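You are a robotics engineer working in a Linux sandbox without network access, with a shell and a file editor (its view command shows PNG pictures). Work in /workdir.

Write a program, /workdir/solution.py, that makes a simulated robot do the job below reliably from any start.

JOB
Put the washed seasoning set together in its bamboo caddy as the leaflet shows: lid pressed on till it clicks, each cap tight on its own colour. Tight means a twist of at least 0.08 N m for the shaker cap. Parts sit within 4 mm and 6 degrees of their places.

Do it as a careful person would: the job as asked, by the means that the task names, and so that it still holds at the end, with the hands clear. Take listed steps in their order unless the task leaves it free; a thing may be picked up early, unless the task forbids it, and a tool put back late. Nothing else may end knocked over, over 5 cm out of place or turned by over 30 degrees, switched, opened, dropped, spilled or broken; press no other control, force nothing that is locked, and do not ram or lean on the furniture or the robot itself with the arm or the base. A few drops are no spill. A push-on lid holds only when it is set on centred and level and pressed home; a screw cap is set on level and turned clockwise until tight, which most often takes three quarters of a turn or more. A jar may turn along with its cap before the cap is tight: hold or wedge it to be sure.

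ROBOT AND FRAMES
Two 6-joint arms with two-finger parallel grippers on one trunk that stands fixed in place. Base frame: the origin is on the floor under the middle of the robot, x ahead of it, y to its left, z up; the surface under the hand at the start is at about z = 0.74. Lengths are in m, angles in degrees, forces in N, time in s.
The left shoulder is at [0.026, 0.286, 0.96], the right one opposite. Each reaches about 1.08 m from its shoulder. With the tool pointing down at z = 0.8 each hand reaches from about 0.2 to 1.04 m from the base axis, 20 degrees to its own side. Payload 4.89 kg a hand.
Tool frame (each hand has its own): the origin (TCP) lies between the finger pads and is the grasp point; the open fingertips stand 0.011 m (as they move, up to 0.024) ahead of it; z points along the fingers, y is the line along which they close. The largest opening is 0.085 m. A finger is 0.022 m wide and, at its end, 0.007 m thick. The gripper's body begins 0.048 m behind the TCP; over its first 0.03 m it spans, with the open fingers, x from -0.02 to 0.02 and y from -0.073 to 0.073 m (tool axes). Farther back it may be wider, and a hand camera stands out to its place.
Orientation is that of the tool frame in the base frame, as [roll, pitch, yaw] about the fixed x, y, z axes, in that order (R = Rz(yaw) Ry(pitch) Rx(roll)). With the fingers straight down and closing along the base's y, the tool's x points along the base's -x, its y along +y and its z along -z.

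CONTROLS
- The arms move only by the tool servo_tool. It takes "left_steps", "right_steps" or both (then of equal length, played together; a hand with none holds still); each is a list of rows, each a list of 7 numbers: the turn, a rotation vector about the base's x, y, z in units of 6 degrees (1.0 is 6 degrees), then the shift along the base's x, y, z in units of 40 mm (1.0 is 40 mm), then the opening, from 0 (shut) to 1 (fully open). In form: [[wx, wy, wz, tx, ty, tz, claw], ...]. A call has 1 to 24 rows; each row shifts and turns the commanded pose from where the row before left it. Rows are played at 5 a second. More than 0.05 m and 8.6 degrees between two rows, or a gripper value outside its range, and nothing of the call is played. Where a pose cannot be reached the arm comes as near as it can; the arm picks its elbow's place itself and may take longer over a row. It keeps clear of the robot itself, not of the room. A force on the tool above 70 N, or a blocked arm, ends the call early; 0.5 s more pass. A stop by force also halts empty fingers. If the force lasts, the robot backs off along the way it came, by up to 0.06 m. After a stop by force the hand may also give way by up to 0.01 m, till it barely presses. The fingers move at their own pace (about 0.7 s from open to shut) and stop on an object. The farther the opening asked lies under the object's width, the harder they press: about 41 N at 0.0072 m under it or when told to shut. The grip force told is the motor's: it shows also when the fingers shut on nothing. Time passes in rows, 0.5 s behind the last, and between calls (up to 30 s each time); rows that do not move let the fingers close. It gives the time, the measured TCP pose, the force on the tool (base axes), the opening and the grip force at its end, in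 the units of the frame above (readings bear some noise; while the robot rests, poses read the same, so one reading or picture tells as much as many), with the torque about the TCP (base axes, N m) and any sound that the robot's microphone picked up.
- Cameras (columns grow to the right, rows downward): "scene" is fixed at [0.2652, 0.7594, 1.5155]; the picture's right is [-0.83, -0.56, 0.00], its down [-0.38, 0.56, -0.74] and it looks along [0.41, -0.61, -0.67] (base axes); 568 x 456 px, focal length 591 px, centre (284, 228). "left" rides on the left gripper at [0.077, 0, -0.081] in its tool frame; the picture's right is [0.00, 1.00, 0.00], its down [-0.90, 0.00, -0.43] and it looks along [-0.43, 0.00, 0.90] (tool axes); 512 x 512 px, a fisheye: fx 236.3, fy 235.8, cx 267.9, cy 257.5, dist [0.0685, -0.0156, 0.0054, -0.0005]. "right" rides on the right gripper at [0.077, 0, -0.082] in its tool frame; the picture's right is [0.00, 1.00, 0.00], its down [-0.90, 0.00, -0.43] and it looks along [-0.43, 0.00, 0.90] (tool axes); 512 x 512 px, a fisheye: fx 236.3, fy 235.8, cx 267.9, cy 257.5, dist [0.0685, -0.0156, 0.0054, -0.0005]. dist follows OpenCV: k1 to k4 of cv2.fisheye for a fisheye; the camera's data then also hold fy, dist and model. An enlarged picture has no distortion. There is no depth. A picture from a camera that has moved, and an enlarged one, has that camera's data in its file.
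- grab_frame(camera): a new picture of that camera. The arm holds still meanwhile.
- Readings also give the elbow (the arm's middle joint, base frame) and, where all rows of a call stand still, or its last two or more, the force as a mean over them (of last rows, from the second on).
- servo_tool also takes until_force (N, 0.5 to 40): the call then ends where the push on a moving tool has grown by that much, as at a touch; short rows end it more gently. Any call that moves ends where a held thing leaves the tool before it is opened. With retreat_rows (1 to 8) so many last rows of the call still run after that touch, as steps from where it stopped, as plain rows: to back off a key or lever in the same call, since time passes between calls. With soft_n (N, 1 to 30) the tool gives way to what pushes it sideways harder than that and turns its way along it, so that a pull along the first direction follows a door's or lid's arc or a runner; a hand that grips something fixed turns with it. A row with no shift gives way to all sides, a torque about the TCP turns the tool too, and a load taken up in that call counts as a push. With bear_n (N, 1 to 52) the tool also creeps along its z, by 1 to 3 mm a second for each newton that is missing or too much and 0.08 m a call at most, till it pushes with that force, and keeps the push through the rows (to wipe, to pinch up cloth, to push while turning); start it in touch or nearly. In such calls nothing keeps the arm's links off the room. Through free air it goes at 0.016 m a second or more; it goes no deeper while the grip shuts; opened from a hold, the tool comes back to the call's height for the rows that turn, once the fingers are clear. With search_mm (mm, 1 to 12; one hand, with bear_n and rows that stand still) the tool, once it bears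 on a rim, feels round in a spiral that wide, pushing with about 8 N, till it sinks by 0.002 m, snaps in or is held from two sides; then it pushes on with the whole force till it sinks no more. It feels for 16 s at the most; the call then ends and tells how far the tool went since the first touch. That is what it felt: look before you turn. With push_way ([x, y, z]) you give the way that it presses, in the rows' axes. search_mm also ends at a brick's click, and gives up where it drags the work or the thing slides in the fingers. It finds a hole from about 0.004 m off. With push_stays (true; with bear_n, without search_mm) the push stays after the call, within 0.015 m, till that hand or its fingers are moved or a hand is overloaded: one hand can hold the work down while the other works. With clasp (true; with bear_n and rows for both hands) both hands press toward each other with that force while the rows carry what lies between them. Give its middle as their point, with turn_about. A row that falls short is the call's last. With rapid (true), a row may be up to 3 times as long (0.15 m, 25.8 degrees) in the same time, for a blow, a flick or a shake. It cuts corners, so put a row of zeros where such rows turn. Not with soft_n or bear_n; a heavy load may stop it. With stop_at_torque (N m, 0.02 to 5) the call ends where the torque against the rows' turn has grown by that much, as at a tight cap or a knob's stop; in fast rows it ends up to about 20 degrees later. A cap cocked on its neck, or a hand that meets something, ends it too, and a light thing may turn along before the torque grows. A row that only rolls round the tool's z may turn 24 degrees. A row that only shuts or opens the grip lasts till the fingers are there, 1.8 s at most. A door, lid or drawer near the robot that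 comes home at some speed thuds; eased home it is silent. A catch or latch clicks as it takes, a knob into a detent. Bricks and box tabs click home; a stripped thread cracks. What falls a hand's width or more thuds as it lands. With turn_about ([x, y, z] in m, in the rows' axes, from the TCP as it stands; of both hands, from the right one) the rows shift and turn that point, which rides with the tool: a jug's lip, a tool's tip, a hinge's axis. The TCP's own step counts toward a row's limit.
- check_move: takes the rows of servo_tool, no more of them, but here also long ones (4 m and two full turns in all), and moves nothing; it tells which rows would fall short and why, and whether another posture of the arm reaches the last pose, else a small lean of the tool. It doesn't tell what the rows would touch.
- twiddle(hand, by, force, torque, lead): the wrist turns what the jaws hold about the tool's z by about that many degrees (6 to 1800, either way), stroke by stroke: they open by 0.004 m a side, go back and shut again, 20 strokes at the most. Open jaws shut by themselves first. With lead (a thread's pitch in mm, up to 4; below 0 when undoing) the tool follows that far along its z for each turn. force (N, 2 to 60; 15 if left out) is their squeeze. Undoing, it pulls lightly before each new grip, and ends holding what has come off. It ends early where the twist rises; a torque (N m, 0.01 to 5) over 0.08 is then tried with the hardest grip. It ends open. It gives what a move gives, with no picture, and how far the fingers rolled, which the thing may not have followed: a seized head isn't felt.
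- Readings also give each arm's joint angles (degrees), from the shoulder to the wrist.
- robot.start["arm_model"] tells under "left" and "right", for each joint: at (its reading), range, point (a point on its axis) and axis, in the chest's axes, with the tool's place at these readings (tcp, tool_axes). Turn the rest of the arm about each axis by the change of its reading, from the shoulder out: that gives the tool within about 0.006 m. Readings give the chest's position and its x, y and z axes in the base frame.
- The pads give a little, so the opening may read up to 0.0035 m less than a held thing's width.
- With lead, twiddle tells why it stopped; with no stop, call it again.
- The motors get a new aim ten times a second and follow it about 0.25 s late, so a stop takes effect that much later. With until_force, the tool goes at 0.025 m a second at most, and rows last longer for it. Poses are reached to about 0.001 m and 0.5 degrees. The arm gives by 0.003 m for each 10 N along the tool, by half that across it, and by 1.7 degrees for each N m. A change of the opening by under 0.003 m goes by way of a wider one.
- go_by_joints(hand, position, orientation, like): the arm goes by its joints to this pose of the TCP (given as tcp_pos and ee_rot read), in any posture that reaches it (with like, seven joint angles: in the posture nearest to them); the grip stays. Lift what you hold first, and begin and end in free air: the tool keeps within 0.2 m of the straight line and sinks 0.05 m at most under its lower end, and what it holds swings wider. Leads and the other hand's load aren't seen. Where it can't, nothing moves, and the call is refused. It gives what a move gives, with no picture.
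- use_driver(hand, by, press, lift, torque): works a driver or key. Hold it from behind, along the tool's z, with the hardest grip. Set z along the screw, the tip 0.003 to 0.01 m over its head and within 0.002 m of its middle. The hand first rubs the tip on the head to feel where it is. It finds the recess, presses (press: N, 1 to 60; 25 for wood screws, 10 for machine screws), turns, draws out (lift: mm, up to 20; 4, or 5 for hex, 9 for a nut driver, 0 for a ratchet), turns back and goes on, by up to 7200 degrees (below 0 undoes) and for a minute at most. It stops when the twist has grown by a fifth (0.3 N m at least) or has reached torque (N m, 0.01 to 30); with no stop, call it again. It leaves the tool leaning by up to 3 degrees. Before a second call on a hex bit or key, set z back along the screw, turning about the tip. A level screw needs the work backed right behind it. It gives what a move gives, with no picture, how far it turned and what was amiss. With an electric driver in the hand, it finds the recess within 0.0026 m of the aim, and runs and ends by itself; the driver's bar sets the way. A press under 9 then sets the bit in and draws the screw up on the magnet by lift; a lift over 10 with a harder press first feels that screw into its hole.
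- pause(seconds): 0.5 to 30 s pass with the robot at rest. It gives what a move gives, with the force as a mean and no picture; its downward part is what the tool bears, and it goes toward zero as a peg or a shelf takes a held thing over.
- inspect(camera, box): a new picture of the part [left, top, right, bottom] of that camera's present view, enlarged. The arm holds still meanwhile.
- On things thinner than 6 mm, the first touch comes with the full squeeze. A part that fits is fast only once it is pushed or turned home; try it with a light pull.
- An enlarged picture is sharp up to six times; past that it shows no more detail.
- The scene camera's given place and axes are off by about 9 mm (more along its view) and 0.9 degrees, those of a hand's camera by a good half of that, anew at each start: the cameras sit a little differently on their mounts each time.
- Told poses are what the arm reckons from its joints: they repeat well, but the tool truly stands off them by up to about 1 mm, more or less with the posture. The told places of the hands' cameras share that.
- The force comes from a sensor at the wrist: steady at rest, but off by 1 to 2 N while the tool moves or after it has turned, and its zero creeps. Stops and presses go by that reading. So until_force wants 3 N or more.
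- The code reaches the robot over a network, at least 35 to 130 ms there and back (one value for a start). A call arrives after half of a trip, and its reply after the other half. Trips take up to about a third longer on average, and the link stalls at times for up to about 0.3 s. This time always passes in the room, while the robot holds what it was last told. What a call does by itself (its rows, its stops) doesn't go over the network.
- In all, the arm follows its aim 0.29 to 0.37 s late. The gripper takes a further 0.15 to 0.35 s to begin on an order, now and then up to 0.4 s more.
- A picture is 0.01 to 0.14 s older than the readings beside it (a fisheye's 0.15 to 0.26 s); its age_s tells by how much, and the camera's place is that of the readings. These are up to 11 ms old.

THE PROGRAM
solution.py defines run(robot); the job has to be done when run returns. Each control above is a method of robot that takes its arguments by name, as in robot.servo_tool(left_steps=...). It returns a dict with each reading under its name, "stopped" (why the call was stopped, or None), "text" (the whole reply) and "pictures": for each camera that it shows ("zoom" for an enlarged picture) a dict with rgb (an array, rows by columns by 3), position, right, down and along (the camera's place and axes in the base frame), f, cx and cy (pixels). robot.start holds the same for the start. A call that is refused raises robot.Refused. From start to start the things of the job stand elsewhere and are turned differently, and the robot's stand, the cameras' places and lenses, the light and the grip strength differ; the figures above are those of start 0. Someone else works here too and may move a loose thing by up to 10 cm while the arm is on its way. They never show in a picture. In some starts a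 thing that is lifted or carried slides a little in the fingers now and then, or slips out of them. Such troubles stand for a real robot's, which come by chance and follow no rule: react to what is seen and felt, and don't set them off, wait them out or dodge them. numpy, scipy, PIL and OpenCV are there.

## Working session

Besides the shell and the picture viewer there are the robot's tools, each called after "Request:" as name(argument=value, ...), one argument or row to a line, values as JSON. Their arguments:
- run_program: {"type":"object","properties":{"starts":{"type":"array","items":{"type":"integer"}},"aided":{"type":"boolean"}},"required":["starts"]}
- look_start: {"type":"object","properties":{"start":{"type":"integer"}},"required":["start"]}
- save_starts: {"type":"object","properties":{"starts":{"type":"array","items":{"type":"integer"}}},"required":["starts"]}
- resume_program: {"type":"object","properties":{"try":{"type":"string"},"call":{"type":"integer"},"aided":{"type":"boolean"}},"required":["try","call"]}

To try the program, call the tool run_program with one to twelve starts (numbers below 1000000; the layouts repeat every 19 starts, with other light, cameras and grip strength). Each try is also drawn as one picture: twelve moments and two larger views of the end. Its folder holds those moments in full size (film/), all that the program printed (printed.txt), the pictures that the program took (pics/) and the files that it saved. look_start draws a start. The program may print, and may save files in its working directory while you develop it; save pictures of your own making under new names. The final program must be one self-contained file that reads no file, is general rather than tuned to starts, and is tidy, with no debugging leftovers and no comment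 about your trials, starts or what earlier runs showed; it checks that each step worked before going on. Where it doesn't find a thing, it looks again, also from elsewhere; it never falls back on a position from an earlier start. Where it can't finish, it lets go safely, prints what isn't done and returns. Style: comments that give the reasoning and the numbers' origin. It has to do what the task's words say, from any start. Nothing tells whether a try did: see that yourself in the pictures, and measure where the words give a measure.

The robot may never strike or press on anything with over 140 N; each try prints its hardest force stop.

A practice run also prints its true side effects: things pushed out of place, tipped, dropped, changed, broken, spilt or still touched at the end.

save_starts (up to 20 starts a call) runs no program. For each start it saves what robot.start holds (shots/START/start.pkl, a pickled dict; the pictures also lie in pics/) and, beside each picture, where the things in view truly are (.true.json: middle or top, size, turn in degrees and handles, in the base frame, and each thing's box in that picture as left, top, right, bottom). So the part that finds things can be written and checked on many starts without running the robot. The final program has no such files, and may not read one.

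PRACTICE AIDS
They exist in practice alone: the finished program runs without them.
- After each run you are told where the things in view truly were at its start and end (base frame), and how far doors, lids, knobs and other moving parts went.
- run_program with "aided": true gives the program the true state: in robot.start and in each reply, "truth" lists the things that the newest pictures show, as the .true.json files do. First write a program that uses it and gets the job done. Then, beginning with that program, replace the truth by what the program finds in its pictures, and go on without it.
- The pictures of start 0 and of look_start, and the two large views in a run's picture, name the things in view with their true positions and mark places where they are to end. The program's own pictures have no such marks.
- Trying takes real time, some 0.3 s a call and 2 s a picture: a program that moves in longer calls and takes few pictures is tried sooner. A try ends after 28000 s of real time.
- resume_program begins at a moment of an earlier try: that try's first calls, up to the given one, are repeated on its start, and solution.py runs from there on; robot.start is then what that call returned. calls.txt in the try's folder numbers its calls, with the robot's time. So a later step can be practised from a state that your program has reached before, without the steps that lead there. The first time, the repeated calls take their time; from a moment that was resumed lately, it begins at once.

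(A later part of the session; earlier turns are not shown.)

```bash
cd /workdir; cat src/f_arm.py src/g_plan.py
```

```text
# ---------------------------------------------------------------- the arms

class Trouble(Exception):
    """A step did not go as it should."""


class GiveUp(Exception):
    """The job cannot be finished."""


class Arm:
    """One arm with its gripper and camera. Openings are in mm."""

    def __init__(self, robot, side, readings):
        self.robot, self.side, self.readings = robot, side, readings
        self.sign = 1 if side == "left" else -1
        self.bias = np.zeros(6)                   # how the readings differ from the poses that come with pictures
        self.aim = self.pose                      # the commanded pose, from which rows count
        self.claw = min(self.opening, FULLY_OPEN)
        self.told_mount = self.mount = inverse(self.pose) @ camera_pose(robot.start["pictures"][side])
        self.calibrated = False
        self.heard_snap = False

        model = robot.start["arm_model"][side]
        joints = np.array(model["point"]) + readings["chest position"]
        hinge = np.array(model["axis"][1])
        self.base = joints[0]
        self.sidestep = (joints[6] - joints[0]) @ hinge
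        self.wrist_link = (joints[6] - joints[5]) @ model["axis"][5] * self.sign
        self.tool_length = abs((model["tcp"] - np.array(model["point"][5])) @ model["axis"][6])
        # Upper arm and forearm, less 6 mm, which keeps the elbow bent by 14 degrees or more.
        self.span = sum(length(np.cross(joints[k + 1] - joints[k], hinge)) for k in (2, 3)) - 6 * MM

    @property
    def pose(self):
        pose = shift(*self.readings[f"{self.side}_tcp_pos"])
        pose[:3, :3] = Rotation.from_euler("xyz", self.readings[f"{self.side}_ee_rot"], degrees=True).as_matrix()
        return nudged(pose, -self.bias)

    @property
    def opening(self):
        return self.readings[f"{self.side}_opening"] / MM

    def grips(self, width):
        """Whether the fingers have shut on something that wide; the pads give by up to 3.5 mm."""
        return max(width - 4, 1.0) < self.opening < width + 3

    def wrist(self, poses):
        """For tool poses: the wrist's three bends, from the hand to the forearm, and the arm's heading."""
        last = poses[..., :3, 3] - self.tool_length * poses[..., :3, 2]
        out = last - self.base
        heading = np.arctan2(out[..., 1], out[..., 0]) - np.arcsin(self.sidestep / length(out[..., :2]))
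        hinge = np.stack([-np.sin(heading), np.cos(heading), 0 * heading], axis=-1)
        middle = last - self.wrist_link * unit(np.cross(poses[..., :3, 2], hinge))
        return last, middle, middle - self.sidestep * hinge, heading

    def posture(self, poses):
        """For tool poses: the reach to spare (m), the last joint's angle and the arm's heading (degrees)."""
        last, middle, first, heading = self.wrist(poses)
        roll = np.arctan2(*(np.sum(poses[..., :3, axis] * (middle - last), axis=-1) for axis in (1, 0)))
        return self.span - length(first - self.base), np.degrees(roll), np.degrees(heading)

    def links(self, pose):
        """Points along the middle of the wrist and the forearm, which a leaning hand brings low."""
        *bends, first, _ = self.wrist(pose)
        elbow = (first + self.base + UP * np.sqrt(max(0.0, self.span ** 2 - length(first - self.base) ** 2))) / 2
        return np.concatenate([np.linspace(*ends, 8) for ends in itertools.pairwise([*bends, first, elbow])])

    def reaches(self, poses, spare=0.0):
        """The last joint ends at 175 degrees; 10 are kept for corrections."""
        left, roll, _ = self.posture(poses)
        return (left >= spare) & (np.abs(roll) <= 165)

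    def line(self, start, goal, step=0.04, ease=True):
        """Poses for the rows of a straight move. The hand rolls the way that its last joint allows."""
        ends = []
        for pose in (start, goal):
            lean = spin_between(-UP, pose[:3, 2])
            _, roll, heading = self.posture(pose)
            yaw = yaw_of(nudged(pose, np.r_[0, 0, 0, -lean]) @ DOWN)
            ends.append(np.r_[pose[:3, 3], lean, np.radians(roll + heading + wrapped(yaw - roll - heading))])
        way = ends[1] - ends[0]
        rows = max(length(way[:3]) / step, (length(way[3:6]) + abs(way[6])) / np.radians(7.5), 1)
        pace = np.ones(int(np.ceil(rows)))
        if ease and rows > 1:
            pace = np.convolve(pace, [1, 1, 1])
        between = ends[0] + np.outer(np.cumsum(pace) / pace.sum(), way)
        return [nudged(turn("z", np.degrees(state[6])) @ DOWN, state[:6]) for state in between]

    def drawn_in(self, pose):
        """The pose, moved toward the shoulder as far as is needed to reach it."""
        for _ in range(3):
            inward = unit((self.base - pose[:3, 3]) * [1, 1, 0])
            pose = shift(*inward * max(0.0, -self.posture(pose)[0])) @ pose
        return pose

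    def match_readings(self, poses, cameras):
        """Brings the readings in line with the cameras' poses, which differ from them by up to 1 mm.

        The pairs are spread evenly round the hand's axis. So their mean difference is the part
        that is fixed in the room, and what remains turns with the hand and belongs to the mount.
        """
        pairs = list(zip(poses, cameras))
        bias = np.mean([change_between(camera @ inverse(self.told_mount), pose) for pose, camera in pairs], axis=0)
        rest = [change_between(self.told_mount, inverse(nudged(pose, -bias)) @ camera) for pose, camera in pairs]
        self.told_mount = nudged(self.told_mount, np.mean(rest, axis=0))
        self.bias, self.aim = self.bias + bias, nudged(self.aim, -bias)

    def call(self, control, **arguments):
        try:
            reply = getattr(self.robot, control)(**arguments)
        except self.robot.Refused as refusal:
            raise Trouble(f"{control} was refused: {refusal}") from refusal
        self.readings.update(reply)
        self.heard_snap |= "snap" in reply["text"] or "click" in reply["text"]
        return reply

    def play(self, poses, may_stop=False, **options):
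        """Moves through the poses, one row each, and returns the last reply."""
        for first in range(0, len(poses), 24):
            part = [self.drawn_in(pose) for pose in poses[first:first + 24]]
            changes = map(change_between, [self.aim, *part], part)
            rows = [np.r_[np.degrees(c[3:]) / 6, c[:3] / 0.04, self.claw / FULLY_OPEN].tolist() for c in changes]
            reply = self.call("servo_tool", **{f"{self.side}_steps": rows}, **options)
            short = "out of reach" in reply["text"]
            self.aim = self.pose if reply["stopped"] or short else part[-1]
            if short or (reply["stopped"] and not may_stop):
                raise Trouble(reply["stopped"] or f"the {self.side} hand could not reach its aim")
            if reply["stopped"]:
                break
        return reply

    def move(self, goal, step=0.04):
        return self.play(self.line(self.aim, goal, step))

    def rise(self, height, step=0.015):
        return self.move(shift(z=height) @ self.aim, step)

    def feel(self, *goals, force=4.0):
        """Moves slowly by way of the goals until it meets something; tells whether it did."""
        poses = [pose for leg in itertools.pairwise([self.aim, *goals]) for pose in self.line(*leg, 4 * MM, ease=False)]
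        return bool(self.play(poses, may_stop=True, until_force=force)["stopped"])

    def settle(self):
        """Waits in free air: pictures are up to 0.26 s older than the pose that comes with them."""
        self.call("pause", seconds=0.5)
        off = change_between(self.aim, self.pose)
        # More than the arm's own 1 mm and 0.5 degrees: a stop or a push has changed the command.
        if length(off[:3]) > 1.0 * MM or length(off[3:]) > np.radians(0.6):
            self.aim = self.pose

    def set_claw(self, opening):
        self.claw = float(np.clip(opening, 0, FULLY_OPEN))
        return self.play([self.aim] * 2)

    def look(self, points=None):
        """A picture from the hand's camera, enlarged round these points if they lie close enough together."""
        opening = round(max(self.opening, 0))
        picture = None
        if points is not None:
            whole = View(self.robot.start["pictures"][self.side], self.pose, self.mount, opening)
            pixels = whole.pixels(points)
            low, high, size = pixels.min(axis=0), pixels.max(axis=0), whole.rgb.shape[0]
            # No finer than the sharp six times; a wide box would be stretched at its edges and gain nothing.
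            half = max((high - low).max() / 2 + 8, size / 12)
            if half < size / 3.6:
                middle = np.clip((low + high) / 2, half, size - half)
                box = [int(round(value)) for value in (*(middle - half), *(middle + half))]
                picture = self.call("inspect", camera=self.side, box=box)["pictures"]["zoom"]
        if picture is None:
            picture = self.call("grab_frame", camera=self.side)["pictures"][self.side]
        return View(picture, camera_pose(picture) @ inverse(self.told_mount), self.mount, opening)


def camera_pose(picture):
    pose = shift(*picture["position"])
    axes = np.c_[picture["right"], picture["down"], picture["along"]]
    pose[:3, :3] = Rotation.from_matrix(axes).as_matrix()
    return pose


# ---------------------------------------------------------------- planning

@dataclass(eq=False)
class Grasp:
    grip: Grip
    lean: int
    tool: np.ndarray    # in the part's frame

    @property
    def opened(self):
        return round(self.grip.width + 2 * self.grip.gap)


@dataclass(eq=False)
class Transfer:
    cost: float
    thing: Thing
    arm: Arm
    grasp: Grasp
    goal: np.ndarray            # the part's pose at the end
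    seat: np.ndarray = None     # the same in its base's frame; None where it is only set on the table

    @property
    def arrived(self):
        return self.thing.rests_at(self.goal, 3 * MM if self.seat is None else self.thing.proud)


def tip_poses(grip):
    """Each lean of a grip with the pose of the fingertips, in the part's frame."""
    sides = (0, 180) if grip.x or grip.y or grip.ends else (0,)
    for around, side in itertools.product(range(0, 360, grip.every), sides):
        if grip.ends:
            yield 90, upright(0, 0, grip.width / 2 * MM, around) @ turn("x", 90) @ upright(0, 0, grip.low * MM, side) @ DOWN
            continue
        for lean in range(grip.leans[0], grip.leans[1] + 1, 5):
            slant = np.radians(abs(lean))
            height = grip.low + PAD_HALF_WIDTH * np.sin(slant)
            if grip.righting:
                # The tips reach past the part's middle as far as the table and the fingers' links allow.
                past = min(0.4 * grip.width - PAD_HALF_WIDTH * abs(np.cos(slant)), 36 - grip.width / 2)
            else:
                past = (grip.top - height) / 2 * np.tan(slant)
            spot = turn("z", around) @ upright(grip.x * MM, grip.y * MM, height * MM, grip.yaw + side)
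            yield lean, spot @ shift(-np.sign(lean) * past * MM) @ turn("y", lean) @ DOWN


@functools.lru_cache(maxsize=None)
def grasps_of(kind, righting):
    return [Grasp(grip, lean, tips @ shift(z=-fingertip(grip.width) * MM))
            for grip in kind.grips if grip.righting == righting for lean, tips in tip_poses(grip)]


def lean_cost(tools):
    """Leaning lengthens the reach but uses less of the pads. One way it also lowers the camera.

    Beyond 57 degrees the wrist would be on the table.
    """
    lean, slope = np.degrees([np.arccos(np.clip(-tools[..., 2, 2], -1, 1)), np.abs(tools[..., 2, 1])])
    return np.where(lean < 57, lean * np.where(tools[..., 2, 0] < -0.01, 1.3, 1.0) + slope, np.inf)


def clearance(points, things, radius=0.0):
    """The least distance from balls round the points to the things, up to 30 mm."""
    least = 0.03 + radius
    for thing in things:
        near = points[length(points - thing.kind.middle(thing.pose)) < thing.kind.size + least]
        if len(near):
            least = min(least, thing.distance(near).min())
    return least - radius


def crowding(arm, tool, opening, things):
    """A cost for the hand at this pose: none with 8 mm of room all round, endless under 1 mm."""
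    points, links = carry(tool, hand_points(opening)), arm.links(tool)
    bulk = points[hand_points(opening)[:, 2] < -0.02]
    room = min(clearance(points, things), bulk[:, 2].min() - TABLE,
               clearance(links, things, LINK_RADIUS), links[:, 2].min() - LINK_RADIUS - TABLE) / MM
    return np.inf if room < 1 or points[:, 2].min() < TABLE + MM else 0.7 * max(0.0, 8 - room) ** 2


STROKE_STEP = 7.5       # degrees in a row; the limit is 8.6
THREAD = 540            # degrees from setting a cap on to the end of its thread


def stroke(arm, tool, opening, centre, step, others):
    """The poses through which a hand can swing on about a cap's plumb line."""
    poses = np.array([swung(tool, centre, angle) for angle in np.arange(step, 360 * np.sign(step), step)])
    poses = poses[:np.argmin(arm.reaches(poses, 2 * MM))]
    return list(itertools.takewhile(lambda pose: crowding(arm, pose, opening, others) < 25, poses))


def screwing_cost(arm, tool, opening, centre, others):
    """Five for each stroke. A leaning hand swings on a cone, of which the arm reaches only a part."""
    ahead, back = (STROKE_STEP * len(stroke(arm, tool, opening, centre, step, others))
                   for step in (-STROKE_STEP, STROKE_STEP))
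    return 5 * (THREAD - ahead) / (ahead + back) if ahead >= 45 else np.inf


def best_transfer(arms, grasps, thing, start, goals, others, seating, limit=np.inf):
    """The cheapest way for one hand to bring a part to one of the goals, or None. No start: it is in the hand."""
    grasps = [grasp for grasp in grasps if grasp.grip.seating or not seating]
    if start is not None:
        # A part that is turned over about the line of closing needs that line about level.
        grasps = [grasp for grasp in grasps if (start @ grasp.tool)[2, 2] < -0.5
                  and (not grasp.grip.righting or abs((start @ grasp.tool)[2, 1]) < 0.4)]
    if not grasps or not goals:
        return None
    tools = np.array([grasp.tool for grasp in grasps])
    puts = np.array(goals)[:, None] @ tools
    takes = puts if start is None else start @ tools
    dislikes = np.maximum(lean_cost(puts), lean_cost(takes)) + [grasp.grip.cost for grasp in grasps]
    for mishap in thing.mishaps:
        dislikes += 20 * (length(tools[:, :3, 3] - mishap[:3, 3]) < 0.015) * (np.abs(tools[:, :3, 1] @ mishap[:3, 1]) > 0.9)
    options = []
    for arm in arms:
        # The part must be able to go straight up and down; 3 mm are kept for what a closer look may change.
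        spare = 0 if start is None else 3 * MM
        able = arm.reaches(puts, spare) & arm.reaches(shift(z=thing.depth * seating + 0.012) @ puts, spare)
        if start is not None:
            able &= arm.reaches(takes, spare) & arm.reaches(shift(z=0.05) @ takes)
        roll = arm.posture(puts)[1]
        costs = dislikes + (abs(roll) + abs(arm.posture(takes)[1] - roll)) / 60
        options += [(costs[i, k], arm, i, k) for i, k in zip(*np.nonzero(able & (costs < limit)))]
    best, at_start, at_goal = None, {}, {}
    for cost, arm, i, k in sorted(options, key=lambda option: option[0]):
        if cost >= limit:
            break
        opened = grasps[k].opened
        if (arm, k) not in at_start:
            at_start[arm, k] = 0 if start is None else crowding(arm, takes[k], opened, others)
        cost += at_start[arm, k]
        if cost >= limit:
            continue
        key = arm, opened, (puts[i, k].round(4) + 0.0).tobytes()
        if key not in at_goal:
            at_goal[key] = crowding(arm, puts[i, k], opened, others)
            if seating and thing.kind is CAP:
                at_goal[key] += screwing_cost(arm, puts[i, k], opened, goals[i][:3, 3], others)
        cost += at_goal[key]
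        if cost < limit:
            best, limit = Transfer(cost, thing, arm, grasps[k], goals[i]), cost
    return best


def resting_places(arms, thing, others, area, lying=False):
    """Some free places on the table for a part on its way, each as poses with a cost; the best first.

    `area` is a polygon that is known to be table. A place should leave 40 mm for the fingers
    and lie where both hands reach it upright.
    """
    kind, attitudes, radius = thing.kind, [np.eye(4)], thing.kind.radius
    if lying:
        grip, radius = kind.grips[-1], kind.size
        underside = grip.every * round(np.degrees(np.arctan2(-thing.pose[2, 1], -thing.pose[2, 0])) / grip.every)
        # A part that stands on its head can be laid on any side.
        attitudes = [shift(z=grip.width / 2 * MM) @ turn("y", 90) @ upright(0, 0, -kind.height / 2, -side)
                     for side in (range(0, 360, 90) if tilt_of(thing.pose) > 135 else [underside])]
    low, high = area.min(axis=0), area.max(axis=0)
    grid = itertools.product(np.arange(low[0], high[0], 0.015), np.arange(low[1], high[1], 0.015))
    spots = np.array([(x, y, TABLE + 5 * MM) for x, y in grid if cv2.pointPolygonTest(area, (x, y), False) >= 0])
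    room = np.full(len(spots), 1.0)
    for other in others:
        room = np.minimum(room, other.distance(spots) - radius)
        if other.kind in (FRAME, TUB):
            room[length(spots - other.pose[:3, 3]) < other.kind.radius] = 0
    spots = spots[:, :2]
    farthest = np.max([length(spots - arm.base[:2]) for arm in arms], axis=0)
    costs = 600 * np.maximum(0, 0.04 - room) + 100 * np.maximum(0, farthest - 0.86)
    costs += 10 * (length(spots - thing.base.pose[:2, 3]) + length(spots - thing.pose[:2, 3]))
    costs[room < 0.012] = np.inf
    for _ in range(8):
        k = np.argmin(costs)
        if costs[k] < np.inf:
            yield [upright(*spots[k], TABLE, yaw) @ each for each in attitudes for yaw in range(0, 360, 30)], costs[k]
        costs[length(spots - spots[k]) < 0.06] = np.inf


def free_seats(arms, thing, others):
    """Where a part may go. Far seats come first, while their neighbours leave room for any grip."""
    seats = [thing.base.pose @ seat for seat in thing.seats]
    seats = [seat for seat in seats if not any(other.seated and other.kind is thing.kind
                                               and apart(other.pose, seat) < 0.02 for other in others)]
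    far = [seat for seat in seats if all(arm.posture(shift(z=0.14) @ seat @ DOWN)[0] < 0 for arm in arms)]
    return [pose for seat in far or seats for pose in thing.kind.alike(seat)]


def plan(arms, thing, seats, others, area, fallen, begun=None):
    """The next transfer for a part: to one of its seats, or first to a place from where that goes better.

    A part that has fallen over is stood up on the table instead, or first laid down so that this
    can be done. If the part is in a hand already, `begun` is the transfer that it was taken for.
    """
    if begun:
        first_leg = functools.partial(best_transfer, [begun.arm], [begun.grasp], thing, None)
    else:
        first_leg = functools.partial(best_transfer, arms, grasps_of(thing.kind, fallen), thing, thing.pose)
    goals = [pose for poses, _ in resting_places(arms, thing, others, area) for pose in poses] if fallen else seats
    best, limit = first_leg(goals, others, not fallen), np.inf
    if best:
        best.seat = None if fallen else inverse(thing.base.pose) @ best.goal
        # Setting a part down on the way is worth it only if it saves 25 degrees of lean or the like.
        limit = 0 if begun or best.arrived else best.cost - 25
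    for poses, dislike in resting_places(arms, thing, others, area, fallen) if limit > 0 else ():
        # Poses in which it looks the same are one start for the second leg.
        unlike = len(poses) if fallen else max(1, thing.kind.period // 30)
        for k in range(unlike):
            first = dislike < limit and first_leg(poses[k::unlike], others, False, limit - dislike)
            if not first:
                continue
            cost = dislike + first.cost
            if goals:
                grasps = grasps_of(thing.kind, fallen)
                second = best_transfer(arms, grasps, thing, first.goal, goals, others, not fallen, limit - cost)
                cost += second.cost if second else np.inf
            if cost < limit:
                best, limit = first, cost
    return best


DRAG = Grip(0, 0, 0, 0, 360, seating=False)


def plan_drag(arms, thing, others, area):
    """For a part that no grip gets at: shut fingertips on its top slide it to where there is more room or reach."""
    points, middle = carry(thing.pose, thing.kind.shape.points), thing.kind.middle(thing.pose)
    plumb = np.linspace(middle + thing.kind.size * UP, middle, 40)
    top = plumb[np.argmax(thing.distance(plumb) < MM)]
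    grasps = [Grasp(DRAG, lean, inverse(thing.pose) @ upright(*top, yaw) @ turn("y", lean) @ shift(z=fingertip(0) * MM) @ DOWN)
              for yaw in range(0, 360, 30) for lean in range(-45, 46, 15)]
    centre = area.mean(axis=0)

    def rooms(move):
        return np.array([clearance(points + move, [other]) for other in others])

    def worth(move):
        spot = (middle + move)[:2]
        too_far = max(0.0, min(length(spot - arm.base[:2]) for arm in arms) - 0.8)
        astray = max(0.0, -cv2.pointPolygonTest(area, tuple(spot), True))
        return rooms(move).sum() - 0.3 * too_far - astray - 0.05 * length(spot - centre)

    moves = [carry(turn("z", way), [far, 0, 0]) for way in range(0, 360, 20) for far in (0.015, 0.03, 0.05)]
    for move in sorted(moves, key=worth, reverse=True):
        if worth(move) < worth(0) + 3 * MM:
            break
        if all(np.all(rooms(share * move) > np.minimum(rooms(0), 5 * MM) - MM) for share in (0.3, 0.6, 1)):
            transfer = best_transfer(arms, grasps, thing, thing.pose, [shift(*move) @ thing.pose], others, False)
            if transfer:
                return transfer
    return None
```

```bash
cd /workdir; cat src/h_scene.py src/z_dev.py
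```

```text
# ---------------------------------------------------------------- knowing where things are

FOUND = 0.55        # share of its edges by which a thing is known in a close view; it mostly shows over 0.8
CLOSE_UP = 0.095    # of a large thing, a close view takes in only so much round the spot that matters
LOOKOUT = 0.31      # the hand's height over the table for a wide view; it clears the leaflet's top
# Where the camera goes (x, y). The first four show the whole table, the others show it from elsewhere.
LOOKOUTS = [(0.78, y) for y in (0.15, 0.45, -0.15, -0.45)]
MORE_LOOKOUTS = [(x, y) for x in (0.62, 0.9) for y in (0.6, 0.3, 0.0, -0.3, -0.6)]


class Scene:
    """The arms and the things on the table: finds the things and moves the hands clear of them."""

    def __init__(self, robot):
        readings = dict(robot.start)
        self.arms = [Arm(robot, side, readings) for side in HANDS]
        self.caddy, self.leaflet = Thing("caddy", CADDY), Thing("leaflet", LEAFLET)
        self.parts = leaflet_steps(self.caddy)
        self.things = [self.caddy, self.leaflet, *self.parts]
        self.carried = None     # the transfer under way while a hand holds a part
        self.looks = collections.Counter()      # how often a lost part has been sought from a lookout

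    def others(self, *left_out):
        return [thing for thing in self.things if thing.found and thing not in left_out]

    def load_of(self, arm):
        return self.carried.thing if self.carried and self.carried.arm is arm else None

    def travel(self, arm, goal):
        for other in self.arms:
            if other is not arm:
                self.park(other)
        self.fly(arm, goal)

    def park(self, arm):
        """Takes a hand to its own end of the table, unless it is out of the way already."""
        if arm.sign * arm.aim[1, 3] < 0.45:
            self.fly(arm, shift(0.68, 0.52 * arm.sign, TABLE + 0.2) @ DOWN)

    def fly(self, arm, goal):
        """Straight up, across above all parts, and straight down to the goal."""
        load = self.load_of(arm)
        points = np.r_[hand_points(round(max(arm.opening, 0))), hand_points(round(arm.claw))]
        if load:
            # The load stays clear even if it slides to the very tips.
            grasp = self.carried.grasp
            sagged = shift(z=0.008 - grasp.grip.depth) @ arm.aim @ inverse(grasp.tool)
            points = np.r_[points, carry(inverse(arm.aim) @ sagged, load.kind.hull)]
        floor = max([TABLE + SHAKER.height] + [part.hull[:, 2].max() for part in self.others(load, self.leaflet)]) + 0.015

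        def aloft(pose):
            return shift(z=max(0.0, floor - carry(pose, points)[:, 2].min())) @ pose

        def room(poses):
            return min(clearance(carry(pose, points), self.others(self.caddy, *self.parts)) for pose in poses)

        # Where the hand or its load would swing too near the leaflet, the way bends toward the robot.
        up, over = aloft(arm.aim), aloft(goal)
        for back in (0, 0.05, 0.1, 0.15, 0.2):
            stops = [up, shift(-back) @ up, shift(-back) @ over, over] if back else [up, over]
            across = [aloft(pose) for leg in itertools.pairwise(stops) for pose in arm.line(*leg)]
            if room(across) > 0.7 * room([up, over]):
                break
        arm.play(arm.line(arm.aim, up, 0.03) + across + arm.line(over, goal, 0.03))
        arm.settle()
        if load:
            load.pose = arm.pose @ inverse(self.carried.grasp.tool)

    def look_down(self, x, y):
        """Takes a free hand's camera over that spot, the fingers toward the middle, and returns the arm."""
        arm = min(self.arms, key=lambda arm: (self.load_of(arm) is not None, -arm.sign * y))
        if self.caddy.found and not arm.calibrated:
            self.calibrate(arm)
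        arm.claw = FULLY_OPEN
        self.travel(arm, upright(x, y, TABLE + LOOKOUT, -90 * arm.sign) @ DOWN @ shift(-arm.mount[0, 3]))
        return arm

    def find_missing(self):
        """Looks for the caddy, then for the leaflet and the parts, from as many places as it takes."""
        for group in ([self.caddy], self.parts):
            lookouts = LOOKOUTS + MORE_LOOKOUTS
            while missing := [thing for thing in group if not thing.found and (thing.pose is None or thing is self.caddy)]:
                if not lookouts:
                    raise GiveUp(f"the {missing[0].name} is nowhere to be seen")
                self.discover(self.look_down(*lookouts.pop(0)), missing)
            if not self.leaflet.found:
                self.find_leaflet()
        for part in self.parts:
            # The nearest places first; when a part is lost again, others take their turn.
            lookouts = sorted(LOOKOUTS + MORE_LOOKOUTS, key=lambda spot: length(spot - part.pose[:2, 3]) + 0.1 * self.looks[part, spot])
            while not part.found:
                if not lookouts:
                    raise GiveUp(f"the {part.name} is nowhere to be seen")
                self.looks[part, lookouts[0]] += 1
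                self.recover(self.look_down(*lookouts.pop(0)), part)

    def discover(self, arm, missing):
        """Picks likely places from a wide view, and makes sure of each in an enlarged one."""
        wide = arm.look()
        gains = colour_gains(wide)
        show("wide", self.caddy, wide, np.eye(4), 0)  #dev
        for sought in {(thing.kind, thing.colours[-1]): thing for thing in missing}.values():
            kind = sought.kind
            for guess in candidates(wide, gains, sought, self.others()):
                if all(thing.found for thing in missing if thing.kind is kind):
                    break
                view = arm.look(carry(guess, kind.hull))
                covers = view.in_front(kind, guess, self.others())
                pose, share = way_of_search(kind)(view, kind, guess, 4 * MM, 180 if kind is DIPPER else 6, FROM_AFAR, covers)
                left = [thing for thing in missing if thing.kind is kind and not thing.found]
                colour = colour_of(view, gains, kind, pose, covers) if kind.paint and len(left) > 1 else left[0].colour
                show("seek", sought, view, pose, share)  #dev
                thing = next((thing for thing in left if thing.colour == colour), None)
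                taken = any(other.distance(carry(pose, [0, 0, 8 * MM])) < 0 for other in self.others())
                if thing and share > FOUND and not taken and Outline(view, kind.shape, pose, covers).share_seen > 0.7:
                    self.place(thing, upright(*pose[:2, 3], TABLE, yaw_of(pose)))

    def recover(self, arm, thing):
        """Looks for a lost part from two places. It may have fallen, so it may lie in any attitude and on anything."""
        kind, known, wide = thing.kind, self.others(), arm.look()
        gains = colour_gains(wide)
        show("wide", self.caddy, wide, np.eye(4), 0)  #dev
        spots = likely_spots(wide, gains, thing, known)
        margin = (2 * kind.size + 0.01) * np.r_[np.eye(3), -np.eye(3)]
        firsts = [arm.look(spot + margin) for spot in spots]
        if spots:
            self.travel(arm, shift(-0.13 if wide.eye[0] > 0.7 else 0.13) @ arm.aim)
        for spot, first in zip(spots, firsts):
            views = [first, arm.look(spot + margin)]
            pose, share = best_tumbled(views, kind, tumbled_candidates(first, gains, thing, spot), known)
            for view in views: show("seek", thing, view, shift(*spot) if pose is None else pose, share)  #dev
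            # The real thing shows 0.7 of its edges or more, a wrong pose 0.6 at most.
            if share < 0.65 or kind.paint and thing.colour not in (colour_of(view, gains, kind, pose, known) for view in views):
                continue
            if kind is WELL and tilt_of(pose) > 90:
                pose = pose @ END_OVER_END      # from afar its ends look alike
            fits = [(pose, share - 0.07)]
            for height in (TABLE, thing.home[2, 3], thing.home[2, 3] + thing.proud):
                level = upright(*kind.middle(pose)[:2], height, yaw_of(pose))
                if kind.gap(pose, level) < 8 * MM:
                    level, share = fit(views, kind.shape, level, STANDING, covers=known)
                    fits.append((upright(*level[:2, 3], height, yaw_of(level)), share))
            self.place(thing, best_of(fits)[0])
            note("RECOVERED", thing.name, kind.middle(thing.pose).round(3), round(tilt_of(thing.pose), 1))  #dev
            return

    def assembly(self):
        return [self.caddy, *(part for part in self.parts if part.seated)]

    def place(self, thing, pose):
        """Notes where a thing is. The caddy and what sits in it go together."""
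        gap = thing.kind.lowest(pose) - TABLE
        if gap < 3 * MM:
            pose = shift(z=-gap) @ pose
        if thing in self.assembly() and thing.pose is not None:
            # A part can turn a little in its seat, so only the caddy tells how they all have turned.
            change = pose @ inverse(thing.pose) if thing is self.caddy else shift(*(pose - thing.pose)[:3, 3])
            for each in self.assembly():
                each.pose, each.found = change @ each.pose, True
        thing.pose, thing.found = pose, True

    def lose(self, thing):
        """Marks a thing that isn't where it was, so that it is looked for."""
        for each in self.assembly() if thing is self.caddy else [thing]:
            each.found = False
        thing.seated = False
        raise Trouble(f"the {thing.name} is not where it was")

    def find_leaflet(self):
        """The leaflet's board faces the robot from behind the caddy, leaning back by 30 degrees."""
        arm = self.arms[0]
        if not arm.calibrated:
            self.calibrate(arm)
        x, y = self.caddy.pose[:2, 3]
        for aside in (0, 0.2, -0.2):
            self.travel(arm, shift(x - 0.05, y + aside, TABLE + LOOKOUT) @ turn("y", -35) @ DOWN)
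            view = arm.look()
            pose, share = search(view, LEAFLET, shift(x + 0.25, y + aside, TABLE) @ turn("y", 30), 0.14, 25, FROM_AFAR)
            show("leaf", self.leaflet, view, pose, share)  #dev
            # Its printed grid lets a wrong pose show up to 0.7 of the edges.
            if share > 0.75:
                return self.place(self.leaflet, pose)
        raise GiveUp("the leaflet is nowhere to be seen")

    def calibrate(self, arm):
        """Finds the camera's true place on the hand from eight views of the caddy.

        Rolling the hand on the spot shows the camera's offset; doing so at two heights shows its slant.
        """
        poses, cameras, seen, caddy = [], [], [], self.caddy.pose
        arm.claw = FULLY_OPEN
        for back, height, rolls in ((0.0, 0.135, (-135, -45, 45, 135)), (0.14, 0.33, (135, 45, -45, -135))):
            spot = arm.drawn_in(shift(*self.caddy.pose[:2, 3] + [-back, back * arm.sign], TABLE + height) @ DOWN)
            for roll in rolls:
                self.travel(arm, swung(spot, spot[:3, 3], roll + arm.posture(spot)[2]))
                view = arm.look(carry(caddy, CADDY.hull))
                covers = view.in_front(CADDY, caddy, self.others(self.caddy))
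                caddy, share = search_in_depth(view, CADDY, caddy, 0.04, 4, FROM_AFAR, covers)
                show("cal", self.caddy, view, caddy, share)  #dev
                if share < FOUND:
                    self.lose(self.caddy)
                poses.append(arm.pose)
                cameras.append(camera_pose(view.lens))
                seen.append((share, cameras[-1], inverse(view.pose) @ caddy))
        arm.match_readings(poses, cameras)
        # A right fit shows 0.9 of the edges. Up to two poorer ones are left out.
        least = min(0.8, sorted(share for share, _, _ in seen)[2])
        sightings = [(camera @ inverse(arm.told_mount), pose) for share, camera, pose in seen if share >= least]
        mount, self.caddy.pose, miss = true_mount(arm.told_mount, sightings)
        note("mount", arm.side, _d(arm.told_mount, mount), round(miss / MM, 2), (arm.told_mount[:3, 3] / MM).round(2), _d(np.eye(4), nudged(np.eye(4), arm.bias)))  #dev
        # Sightings agree to 1 mm unless the caddy was moved meanwhile.
        if miss > 2 * MM:
            self.lose(self.caddy)
        arm.mount, arm.calibrated = mount, True

    def measure(self, arm, thing, give, about=None, least=FOUND):
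        """A close look at a thing, or at its part round a point. Returns the pose seen, or None."""
        points = carry(thing.pose, thing.kind.shape.points)
        view = arm.look(points if about is None else points[length(points - about) < CLOSE_UP])
        covers = view.in_front(thing.kind, thing.pose, self.others(thing))
        pose, share = fit([view], thing.kind.shape, thing.pose, give, 4 * MM, covers)
        if share < 0.8 and thing.seated:
            pose, share = best_of([(pose, share), fit_hemmed_in(view, thing, covers)])
        if share < 0.8:
            farther = search(view, thing.kind, thing.pose, 0.015, 15, give, covers)
            pose, share = farther if farther[1] > share + 0.1 else (pose, share)
        if thing.kind is WELL and not thing.seated and share > least and view.scale_at(pose[:3, 3]) > 5 / MM:
            pose = true_ends(view, pose)
        show("meas", thing, view, pose, share)  #dev
        return thing.kind.nearest_alike(pose, thing.pose) if share > least else None

    def track(self, arm, thing, about):
        """Tells whether a resting thing is about where it was, and notes its pose.

        Little shows of the tub once it is filled, so a part that sits in it may stand in for it.
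        """
        witnesses = [thing, *(part for part in self.assembly() if thing.seated and part.base is thing)]
        for least, each in itertools.product((0.7, FOUND), witnesses):
            pose = self.measure(arm, each, STANDING if each.level else ASKEW, about, least)
            if pose is not None and (not each.seated or each.rests_at(pose, aside=4 * MM)):
                if each.level and tilt_of(pose) < 90:
                    pose = nudged(each.pose, change_between(each.pose, pose) * [1, 1, 0, 0, 0, 1])
                self.place(each, pose)
                return True
        return False

    def confirm(self, arm, thing, about=None):
        """Brings a resting thing's pose up to date, or has it looked for."""
        if self.track(arm, thing, about):
            return
        if thing.seated:
            # Either the caddy has been moved with all that is in it, or the part has left its seat.
            self.confirm(arm, self.caddy)
            if self.track(arm, thing, about):
                return
        self.lose(thing)

    def check_around(self, arm, spot, left_out):
        """Makes sure that the loose things near a spot have not been moved, as far as they show."""
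        view = arm.look()
        for thing in self.others(self.leaflet, *left_out):
            if not thing.seated and thing.distance(spot) < 0.15:
                covers = view.in_front(thing.kind, thing.pose, self.others(thing))
                if Outline(view, thing.kind.shape, thing.pose, covers).share_seen > 0.6:
                    pose, share = fit([view], thing.kind.shape, thing.pose, STANDING, 4 * MM, covers)
                    if share < 0.55: show("near", thing, view, pose, share)  #dev
                    if share < 0.35:
                        self.lose(thing)




# ======================================================================== DEV ONLY
import pickle, time, traceback
_LOG = open("log.txt", "w")
_VIEWS = []
_STATE = {"n": 0, "t": 0, "truth": None}
np.set_printoptions(suppress=True, linewidth=200)


Arm.force = property(lambda self: np.array(self.readings[f"{self.side}_ft_force"]))
Arm.twist = property(lambda self: self.readings[f"{self.side}_ft_torque"][2])


def note(*a):
    print(f"[{_STATE['n']} {_STATE['t']:.0f}s]", *a, file=_LOG, flush=True)


def _d(a, b):
    return (change_between(a, b) * [1e3, 1e3, 1e3, 57.3, 57.3, 57.3]).round(1)


def show(tag, thing, view, pose, share):
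    ref = inverse(view.tool) if tag == "held" else np.eye(4)
    note(f"  v{len(_VIEWS)}", tag, thing.name, "%.2f" % share, "F" if "dist" in view.lens else "", _d(ref @ thing.pose, ref @ pose) if thing.pose is not None and tag not in ("seek", "wide") else (pose[:3, 3].round(3).tolist(), round(yaw_of(pose))))
    job = _STATE["job"]
    pic = dict(view.lens)
    pic["rgb"] = cv2.imencode(".png", np.uint8(pic["rgb"]))[1]
    _VIEWS.append(dict(tag=tag, name=thing.name, index=job.things.index(thing), pic=pic, tool=view.tool, mount=view.mount, opening=view.opening,
                       pose=pose, prior=thing.pose, share=share, world=[t.pose for t in job.things], found=[t.found for t in job.things], seated=[t.seated for t in job.things],
                       mounts=[a.mount for a in job.arms], n=_STATE["n"]))


class _Spy:
    def __init__(self, robot):
        self._robot, self.start, self.Refused = robot, robot.start, robot.Refused

    def __getattr__(self, name):
        def call(**kw):
            r = getattr(self._robot, name)(**kw)
            _STATE["n"] += 1
            _STATE["t"] = r.get("t", _STATE["t"])
            odd = [k for k in r["text"].split("\n") if not k.startswith(("left_", "right_", "t:", "chest", "left joints", "right joints", "taken")) and "times" not in k and "as much as was asked" not in k]
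            if odd:
                note("   !", name, odd)
            return r
        return call


_run = run


def run(robot):
    t0 = time.time()
    try:
        _run(_Spy(robot))
    except Exception:
        note(traceback.format_exc())
        print("CRASH", traceback.format_exc()[-300:])
    note("END real %.0f cpu %.0f" % (time.time() - t0, time.process_time()))
    pickle.dump(_VIEWS, open("views.pkl", "wb"))
```

```bash
cd /workdir; cat src/i_job.py
```

```text
# ---------------------------------------------------------------- the job

# Over a thread's last 30 degrees the twist rises to 0.13 N m, and then the cap goes no farther. A stop
# at 0.2 N m feels that end, and is well over the 0.08 asked for even if the sensor has drifted by 0.05.
TIGHT = 0.2
PITCH = 2.7 * MM
PUSH_DOWN = {"push_way": [0, 0, -1], "may_stop": True}


class Job(Scene):
    def __init__(self, robot):
        super().__init__(robot)
        self.area = None        # the table between the parts' first places, where one may be set down
        self.missed = 0         # how often the part in the hand has failed to go down

    def assemble(self):
        """Does the next step that is due, again and again. After a trouble it backs off and looks anew."""
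        troubles = collections.Counter()
        while True:
            part = next((part for part in self.parts if not part.seated), None)
            try:
                self.find_missing()
                if self.area is None:
                    self.area = cv2.convexHull(np.float32([each.pose[:2, 3] for each in self.parts]))[:, 0]
                if part:
                    self.bring(part)
                elif self.review():
                    return
            except Trouble as trouble:
                print(f"Trouble: {trouble}.")
                note("TROUBLE", trouble)  #dev
                self.back_off()
            troubles[part] += 1
            if troubles[part] > 15:
                raise GiveUp("15 tries have not finished one step")

    def bring(self, part):
        """Carries a part to its seat and fastens it, or sets it down on the way to take it anew."""
        thing = self.carried.thing if self.carried else part
        if not self.carried and not thing.proud and any(thing.rests_at(thing.base.pose @ seat) for seat in thing.seats):
            return thing.mark_seated()      # it has fallen into place
        seats = free_seats(self.arms, thing, self.others(thing)) if thing is part and self.missed < 2 else []
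        transfer = next(filter(None, self.plans(thing, seats)), None)
        if transfer is None:
            raise GiveUp(f"no hand can bring the {thing.name} to its place")
        note("PLAN", thing.name, transfer.arm.side, transfer.grasp.lean, transfer.grasp.grip.width, transfer.seat is not None, round(transfer.cost))  #dev
        if not transfer.arm.calibrated:
            self.calibrate(transfer.arm)
        if transfer.grasp.grip is DRAG:
            return self.drag(transfer)
        # A lid or cap that is on already is only fastened: lifting it might lift what it sits on.
        arrived = transfer.arrived
        if not self.carried:
            self.take(transfer)
        self.carried = transfer
        if not arrived:
            self.line_up(transfer)
            self.lower(transfer)
        if transfer.seat is not None and thing.proud:
            self.grip_fully(transfer)
            (self.press_home if thing.kind is LID else self.screw_on)(transfer)
        self.let_go(transfer)
        self.check_rest(transfer)

    def plans(self, thing, seats):
        """Ways to go on with a part, the most direct first; None for each that is blocked."""
        planned = functools.partial(plan, self.arms, thing, seats, self.others(thing), self.area)
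        if self.carried:
            yield planned(self.carried.grasp.grip.righting, self.carried)
            return
        tilt = tilt_of(thing.pose)
        if tilt < 70:
            yield planned(False)
        if tilt > 10 and grasps_of(thing.kind, True):
            yield planned(True)
        # Loose parts that leave no room for the fingers are set down elsewhere, outside a ring round it.
        ring = Thing("ring", Kind(None, ((160, 160, 80, 0, None),), 0), pose=shift(*thing.pose[:2, 3], TABLE - 0.01))
        loose = {part: part.distance(thing.kind.middle(thing.pose)) for part in self.parts
                 if part is not thing and not part.seated}
        for part in sorted(loose, key=loose.get):
            if loose[part] < thing.kind.size + 0.04:
                yield plan(self.arms, part, [], [*self.others(part), ring], self.area, tilt_of(part.pose) > 70)
        yield plan_drag(self.arms, thing, self.others(thing), self.area)

    def drag(self, transfer):
        """Slides a part along under the fingertips. With 3 N they grip it, but slip if it meets something."""
        thing, arm = transfer.thing, transfer.arm
        tool, move = thing.pose @ transfer.grasp.tool, transfer.goal @ inverse(thing.pose)
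        arm.claw = 0
        self.travel(arm, shift(z=0.03) @ tool)
        self.check_around(arm, thing.pose[:3, 3], [thing])
        thing.found, thing.pose = False, transfer.goal
        if arm.feel(shift(z=-0.012) @ tool):
            arm.play([arm.aim] * 3 + arm.line(arm.aim, move @ arm.aim, 3 * MM), bear_n=3, **PUSH_DOWN)
            arm.aim = arm.pose
        arm.rise(0.03)

    def take(self, transfer):
        thing, arm, grasp = transfer.thing, transfer.arm, transfer.grasp
        arm.claw = grasp.opened
        self.travel(arm, shift(z=0.012) @ self.way_in(thing, grasp)[0])
        self.check_around(arm, thing.pose[:3, 3], [thing])
        self.confirm(arm, thing, thing.pose[:3, 3])
        above, near, tool = self.way_in(thing, grasp)
        turned = length(change_between(arm.aim, tool)[3:]) > np.radians(25)
        if turned or not arm.reaches(tool) or crowding(arm, tool, grasp.opened, self.others(thing)) == np.inf:
            raise Trouble(f"the {thing.name} needs another grasp")
        arm.move(above)
        if arm.feel(near, tool, force=5):
            thing.mishaps += (grasp.tool,)
            raise Trouble(f"the fingers met something at the {thing.name}")
        arm.set_claw(0)
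        note("grip", round(arm.opening, 1), arm.readings[arm.side + "_grip_force"], arm.force)  #dev
        if not arm.grips(grasp.grip.width):
            arm.set_claw(max(grasp.opened, arm.opening + 8))
            thing.mishaps += (grasp.tool,)
            raise Trouble(f"the fingers missed the {thing.name}")
        transfer.grasp = replace(grasp, tool=inverse(thing.pose) @ arm.pose)

    def way_in(self, thing, grasp):
        """The open hand's poses above a part, near it and on it. The last stretch runs along the faces to be pinched."""
        tool = thing.pose @ grasp.tool
        near = shift(*grasp.grip.depth * unit(UP - tool[2, 1] * tool[:3, 1])) @ tool
        return shift(z=max(0.0, self.lift_clear(thing, near, grasp))) @ near, near, tool

    @staticmethod
    def lift_clear(thing, tool, grasp):
        """How far the open hand has to rise from this pose till it is 5 mm above the thing."""
        return thing.hull[:, 2].max() - carry(tool, hand_points(grasp.opened))[:, 2].min() + 5 * MM

    def measure_load(self, transfer):
        """Sees how the part lies in the fingers. It mostly slides straight down, but may also drift and pivot."""
        thing, arm, grasp = transfer.thing, transfer.arm, transfer.grasp
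        if not arm.grips(grasp.grip.width):
            raise Trouble(f"the {thing.name} has slipped out")
        points = thing.kind.shape.points
        points = carry(arm.pose @ inverse(grasp.tool), points[length(points) < CLOSE_UP])
        all_the_way = np.arange(-5 * MM, grasp.grip.depth + 5 * MM, 5 * MM)
        best = None, 0.0
        for slides, drift, pivot in (([0], 0.5 + abs(grasp.lean) / 30, 0.7), (all_the_way, 2, 3), (all_the_way, 7, 15)):
            margin = (drift + 3) * MM * np.r_[np.eye(3), -np.eye(3)]
            view = arm.look(np.concatenate([points + way for way in (*margin, -slides[-1] * UP)]))
            closing = view.tool[:3, 1]
            axes = np.c_[np.cross(closing, UP), closing, UP]
            pads = carry(view.tool, [0, 0, (fingertip(grasp.grip.width) - 8) * MM])
            spins = axes * np.radians([0.5 + pivot / 4, pivot, 0.7 + pivot / 3])
            fits = []
            for slid in slides:
                guess = shift(z=-slid) @ view.tool @ inverse(grasp.tool)
                give = np.block([[axes * [drift, 0.8, 3] * MM, np.cross(spins.T, guess[:3, 3] - pads).T],
                                 [np.zeros((3, 3)), spins]])
                fits.append(fit([view], thing.kind.shape, guess, give, (5 + 1.5 * drift) * MM))
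            pose, share = best_of(fits)
            thing.pose = view.tool @ inverse(grasp.tool)  #dev
            show("held", thing, view, pose, share)  #dev
            if share > best[1] + 0.1:
                best = inverse(thing.kind.nearest_alike(pose, guess)) @ view.tool, share
            if best[1] > 0.75:
                break
        if best[1] > FOUND:
            transfer.grasp = replace(grasp, tool=best[0])
            thing.pose = arm.pose @ inverse(best[0])
        elif transfer.seat is not None:
            self.miss(transfer, "can't be made out in the hand")

    def miss(self, transfer, what):
        self.missed += 1
        transfer.thing.mishaps += (transfer.grasp.tool,)
        raise Trouble(f"the {transfer.thing.name} {what}")

    def line_up(self, transfer):
        """Carries a part over its goal. One camera sees both from there, so most of its errors cancel."""
        thing, arm, seat = transfer.thing, transfer.arm, transfer.seat
        entry = 0.0 if seat is None else thing.depth
        hover = entry + max(0.02, transfer.grasp.grip.depth + 5 * MM)
        arm.rise(0.02, 0.008)
        self.travel(arm, shift(z=hover) @ transfer.goal @ transfer.grasp.tool)
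        self.measure_load(transfer)
        if seat is None:
            self.check_around(arm, transfer.goal[:3, 3], [thing])
        else:
            self.confirm(arm, thing.base, transfer.goal[:3, 3])
            transfer.goal = thing.base.pose @ seat
        tool = transfer.goal @ transfer.grasp.tool
        change = change_between(arm.aim, tool)
        if length(change[:2]) > 0.015 or length(change[3:]) > np.radians(6) or not arm.reaches(tool):
            raise Trouble(f"the {thing.name} has to be lined up anew")
        arm.move(shift(z=entry + 0.01) @ tool)

    def lower(self, transfer):
        """Lowers a part till it touches. If it is caught on a rim, it hops round that spot in a spiral 2 mm wide."""
        thing, arm = transfer.thing, transfer.arm
        # The well's foot has under 0.5 mm of play on the boss; a firmer push leads it down the chamfer.
        force = 10 if thing.kind is WELL and transfer.seat is not None else 4
        for hop in range(12):
            goal = shift(*carry(turn("z", 137.5 * hop), [0.65 * MM * np.sqrt(hop), 0, 0])) @ transfer.goal
            if hop:
                arm.move(shift(z=thing.pose[2, 3] - goal[2, 3] + 5 * MM) @ goal @ transfer.grasp.tool)
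            touched = arm.feel(shift(z=-8 * MM) @ goal @ transfer.grasp.tool, force=force)
            thing.pose = arm.pose @ inverse(transfer.grasp.tool)
            note("down", hop, touched, _d(goal, thing.pose), arm.force)  #dev
            # On the bare table there is nothing to be caught on.
            down = transfer.seat is None or replace(transfer, goal=goal).arrived
            if not down:
                # It may be down all the same, if it has slid in the fingers meanwhile.
                self.measure_load(transfer)
                down = replace(transfer, goal=goal).arrived
            if touched and down:
                thing.pose = transfer.goal
                return
            if not touched or thing.pose[2, 3] > goal[2, 3] + thing.depth + 3 * MM:
                break
        self.miss(transfer, "does not go down to its place")

    def let_go(self, transfer):
        thing, arm, grasp = transfer.thing, transfer.arm, transfer.grasp
        arm.set_claw(grasp.opened)
        self.carried, self.missed = None, 0
        arm.rise(self.lift_clear(thing, arm.pose, grasp) + 0.025)
        arm.settle()

    def check_rest(self, transfer):
        """Sees where a part has come to rest, and whether that is its seat."""
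        thing, arm, seat = transfer.thing, transfer.arm, transfer.seat
        pose = self.measure(arm, thing, slack(2, 2, 1.5, 3), thing.pose[:3, 3])
        if pose is None:
            self.lose(thing)
        level = upright(*pose[:2, 3], transfer.goal[2, 3], yaw_of(pose))
        self.place(thing, level if replace(thing, pose=pose).rests_at(level) else pose)
        if seat is None:
            return
        if not thing.rests_at(transfer.goal):
            self.confirm(arm, thing.base, pose[:3, 3])      # it may have given way
        if not thing.rests_at(thing.base.pose @ seat):
            raise Trouble(f"the {thing.name} doesn't sit right")
        thing.mark_seated()

    @staticmethod
    def grip_fully(transfer):
        """A lid or cap that has slid in the fingers is taken at full depth again before it is fastened."""
        arm, grasp = transfer.arm, transfer.grasp
        slid = carry(grasp.tool, hand_points(grasp.grip.width))[:, 2].min() - grasp.grip.low * MM
        note("slid", round(slid / MM, 1))  #dev
        if abs(slid) > 2 * MM:
            arm.set_claw(grasp.opened)
            arm.feel(shift(z=-slid) @ arm.aim)
            arm.set_claw(0)
            transfer.grasp = replace(grasp, tool=shift(z=-slid) @ grasp.tool)

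    @property
    def lid_is_fast(self):
        """Only the lid snaps. It may do so as soon as it is set on, so the sound counts in any call."""
        return any(arm.heard_snap for arm in self.arms)

    def press_home(self, transfer):
        """Presses the lid down by its knob until it has snapped, which takes under 20 N."""
        arm = transfer.arm
        for force in (26, 38, 50):
            arm.play([arm.aim] * 8, bear_n=force, **PUSH_DOWN)
            note("press", force, arm.pose[:3, 3], arm.force)  #dev
            if self.lid_is_fast:
                break
        # The push outlasts the call, so it is eased off before the fingers open.
        arm.play([arm.aim] * 6, bear_n=1, **PUSH_DOWN)
        arm.aim = arm.pose
        if not self.lid_is_fast:
            self.miss(transfer, "did not click")

    def screw_on(self, transfer):
        """Turns a cap down its thread till it is tight. Its square pocket keeps the shaker from turning along."""
        thing, arm, grasp = transfer.thing, transfer.arm, transfer.grasp
        first, others, turned = arm.aim, self.others(thing), 0.0
        centre = (first @ inverse(grasp.tool))[:3, 3]

        def way(step):
            return stroke(arm, arm.aim, grasp.opened, centre, step, others)

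        def sunk(angle):
            return min(PITCH * angle / 360, thing.proud)

        def grip_anew():
            arm.set_claw(grasp.opened)
            arm.play([arm.aim, *way(STROKE_STEP)])
            # With each new grip the hand creeps down by a millimetre or two, till its tips would catch on the glass.
            arm.aim = arm.pose
            note("  open", ((arm.pose - first)[:3, 3] / MM).round(1), round(sunk(turned) / MM, 1))  #dev
            arm.move(shift(z=-sunk(turned)) @ swung(first, centre, yaw_of(arm.aim @ inverse(first))))
            arm.set_claw(0)
            note("regrip", ((arm.pose - first)[:3, 3] / MM).round(1), arm.force, arm.twist)  #dev
            if not arm.grips(grasp.grip.width) or len(way(-STROKE_STEP)) < 3:
                raise Trouble(f"the {thing.name} can't be turned on with this grip")

        def tighten(step, rows=1):
            """Turns on clockwise, by `step` degrees in each row; tells whether the twist has stopped it."""
            nonlocal turned
            before, angles = arm.aim, step * np.arange(1, int(rows) + 1)
            # At first the hand runs 0.5 mm ahead of the thread, which presses the cap on with 2 N.
            depth = sunk(turned) if turned else -0.5 * MM
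            poses = [shift(z=depth - sunk(turned + angle)) @ swung(before, centre, -angle) for angle in angles]
            stopped = arm.play(poses, may_stop=True, stop_at_torque=TIGHT)["stopped"]
            turned -= np.degrees(change_between(before, arm.aim)[5])
            note("screw", round(turned, 1), ((arm.pose - first)[:3, 3] / MM).round(1), arm.force, arm.twist, round(arm.opening, 1), bool(stopped))  #dev
            if stopped and "torque" not in stopped:
                raise Trouble(stopped)
            return bool(stopped)

        # The sensor drifts as the wrist turns, so one stop proves little. At the thread's end the
        # twist has to come twice in a row, short of it four times, and each time with a new grip.
        stops = 0
        while stops < (2 if turned > THREAD - 5 else 4):
            if turned > 2 * THREAD:
                raise Trouble(f"the {thing.name} does not get tight")
            if (stops and turned <= THREAD - 5) or len(way(-STROKE_STEP)) < 3:
                grip_anew()
            # Short calls keep the drift small.
            room = STROKE_STEP * len(way(-STROKE_STEP))
            quick = 0 if stops else min(room, THREAD - 25 - turned, 90) // STROKE_STEP
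            if quick > 0:
                held = tighten(STROKE_STEP, quick)
            else:
                # A stop counts from the twist at the call's start, so that is eased off first. It takes
                # 0.3 s to act, so the last stretch goes slowly, or the whole caddy would be turned along.
                tighten(-1)
                held = tighten(1.25, min(room, 30) // 1.25)
            stops = stops + 1 if held else 0
        # The shaker has turned by 3 degrees into its pocket's walls; this sets it straight again.
        arm.play([swung(arm.aim, centre, 2.5)])

    def back_off(self):
        """After a trouble: lets go of a part that is down or lost, and lifts the hands straight up out of the work."""
        if self.carried and not self.carried.arm.grips(self.carried.grasp.grip.width):
            self.carried.thing.found = False
        if self.carried and (self.carried.arrived or not self.carried.thing.found):
            with contextlib.suppress(Trouble):
                self.carried.arm.set_claw(self.carried.grasp.opened)
            self.carried, self.missed = None, 0
        for arm in self.arms:
            lift = TABLE + 0.17 - arm.aim[2, 3]
            if lift > 0:
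                with contextlib.suppress(Trouble):
                    arm.rise(lift)
                    arm.settle()
        if self.carried:
            self.carried.thing.pose = self.carried.arm.pose @ inverse(self.carried.grasp.tool)

    def review(self):
        """A last look at the parts on top. One that two views miss at its place is due again."""
        doubtful = {part: None for part in self.parts if part.kind in (LID, CAP)}
        for aside in (0.0, -0.12):
            arm = self.look_down(*self.caddy.pose[:2, 3] + [0, aside])
            self.confirm(arm, self.caddy)
            for part in list(doubtful):
                doubtful[part] = pose = self.measure(arm, part, slack(2, 1, 1, 3))
                if pose is not None and replace(part, pose=pose).rests_at(part.home, aside=4 * MM):
                    del doubtful[part]
                note("review", part.name, pose is not None and _d(part.home, part.kind.nearest_alike(pose, part.home)))  #dev
            if not doubtful:
                return True
        for part, pose in doubtful.items():
            part.seated, part.found, part.pose = False, pose is not None, part.pose if pose is None else pose
        return False

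    def leave(self):
        """Sets down what a hand still holds and takes both hands away."""
        try:
            if self.carried:
                self.bring(None)
        except (Trouble, GiveUp):
            self.back_off()
        with contextlib.suppress(Trouble):
            if self.carried:
                # No free place is to be had: it goes gently onto whatever lies below.
                arm = self.carried.arm
                arm.feel(shift(z=TABLE - arm.aim[2, 3]) @ arm.aim)
                self.let_go(self.carried)
        for arm in self.arms:
            with contextlib.suppress(Trouble):
                self.park(arm)


def run(robot):
    job = Job(robot)
    _STATE["job"] = job  #dev
    try:
        job.assemble()
    except Exception as reason:     # whatever has ended the work, the hands have to let go safely
        note(traceback.format_exc())  #dev
        undone = ", ".join(part.name for part in job.parts if not part.seated)
        print(f"Stopped: {reason}. Not done: {undone or 'the last check'}.")
    job.leave()
```

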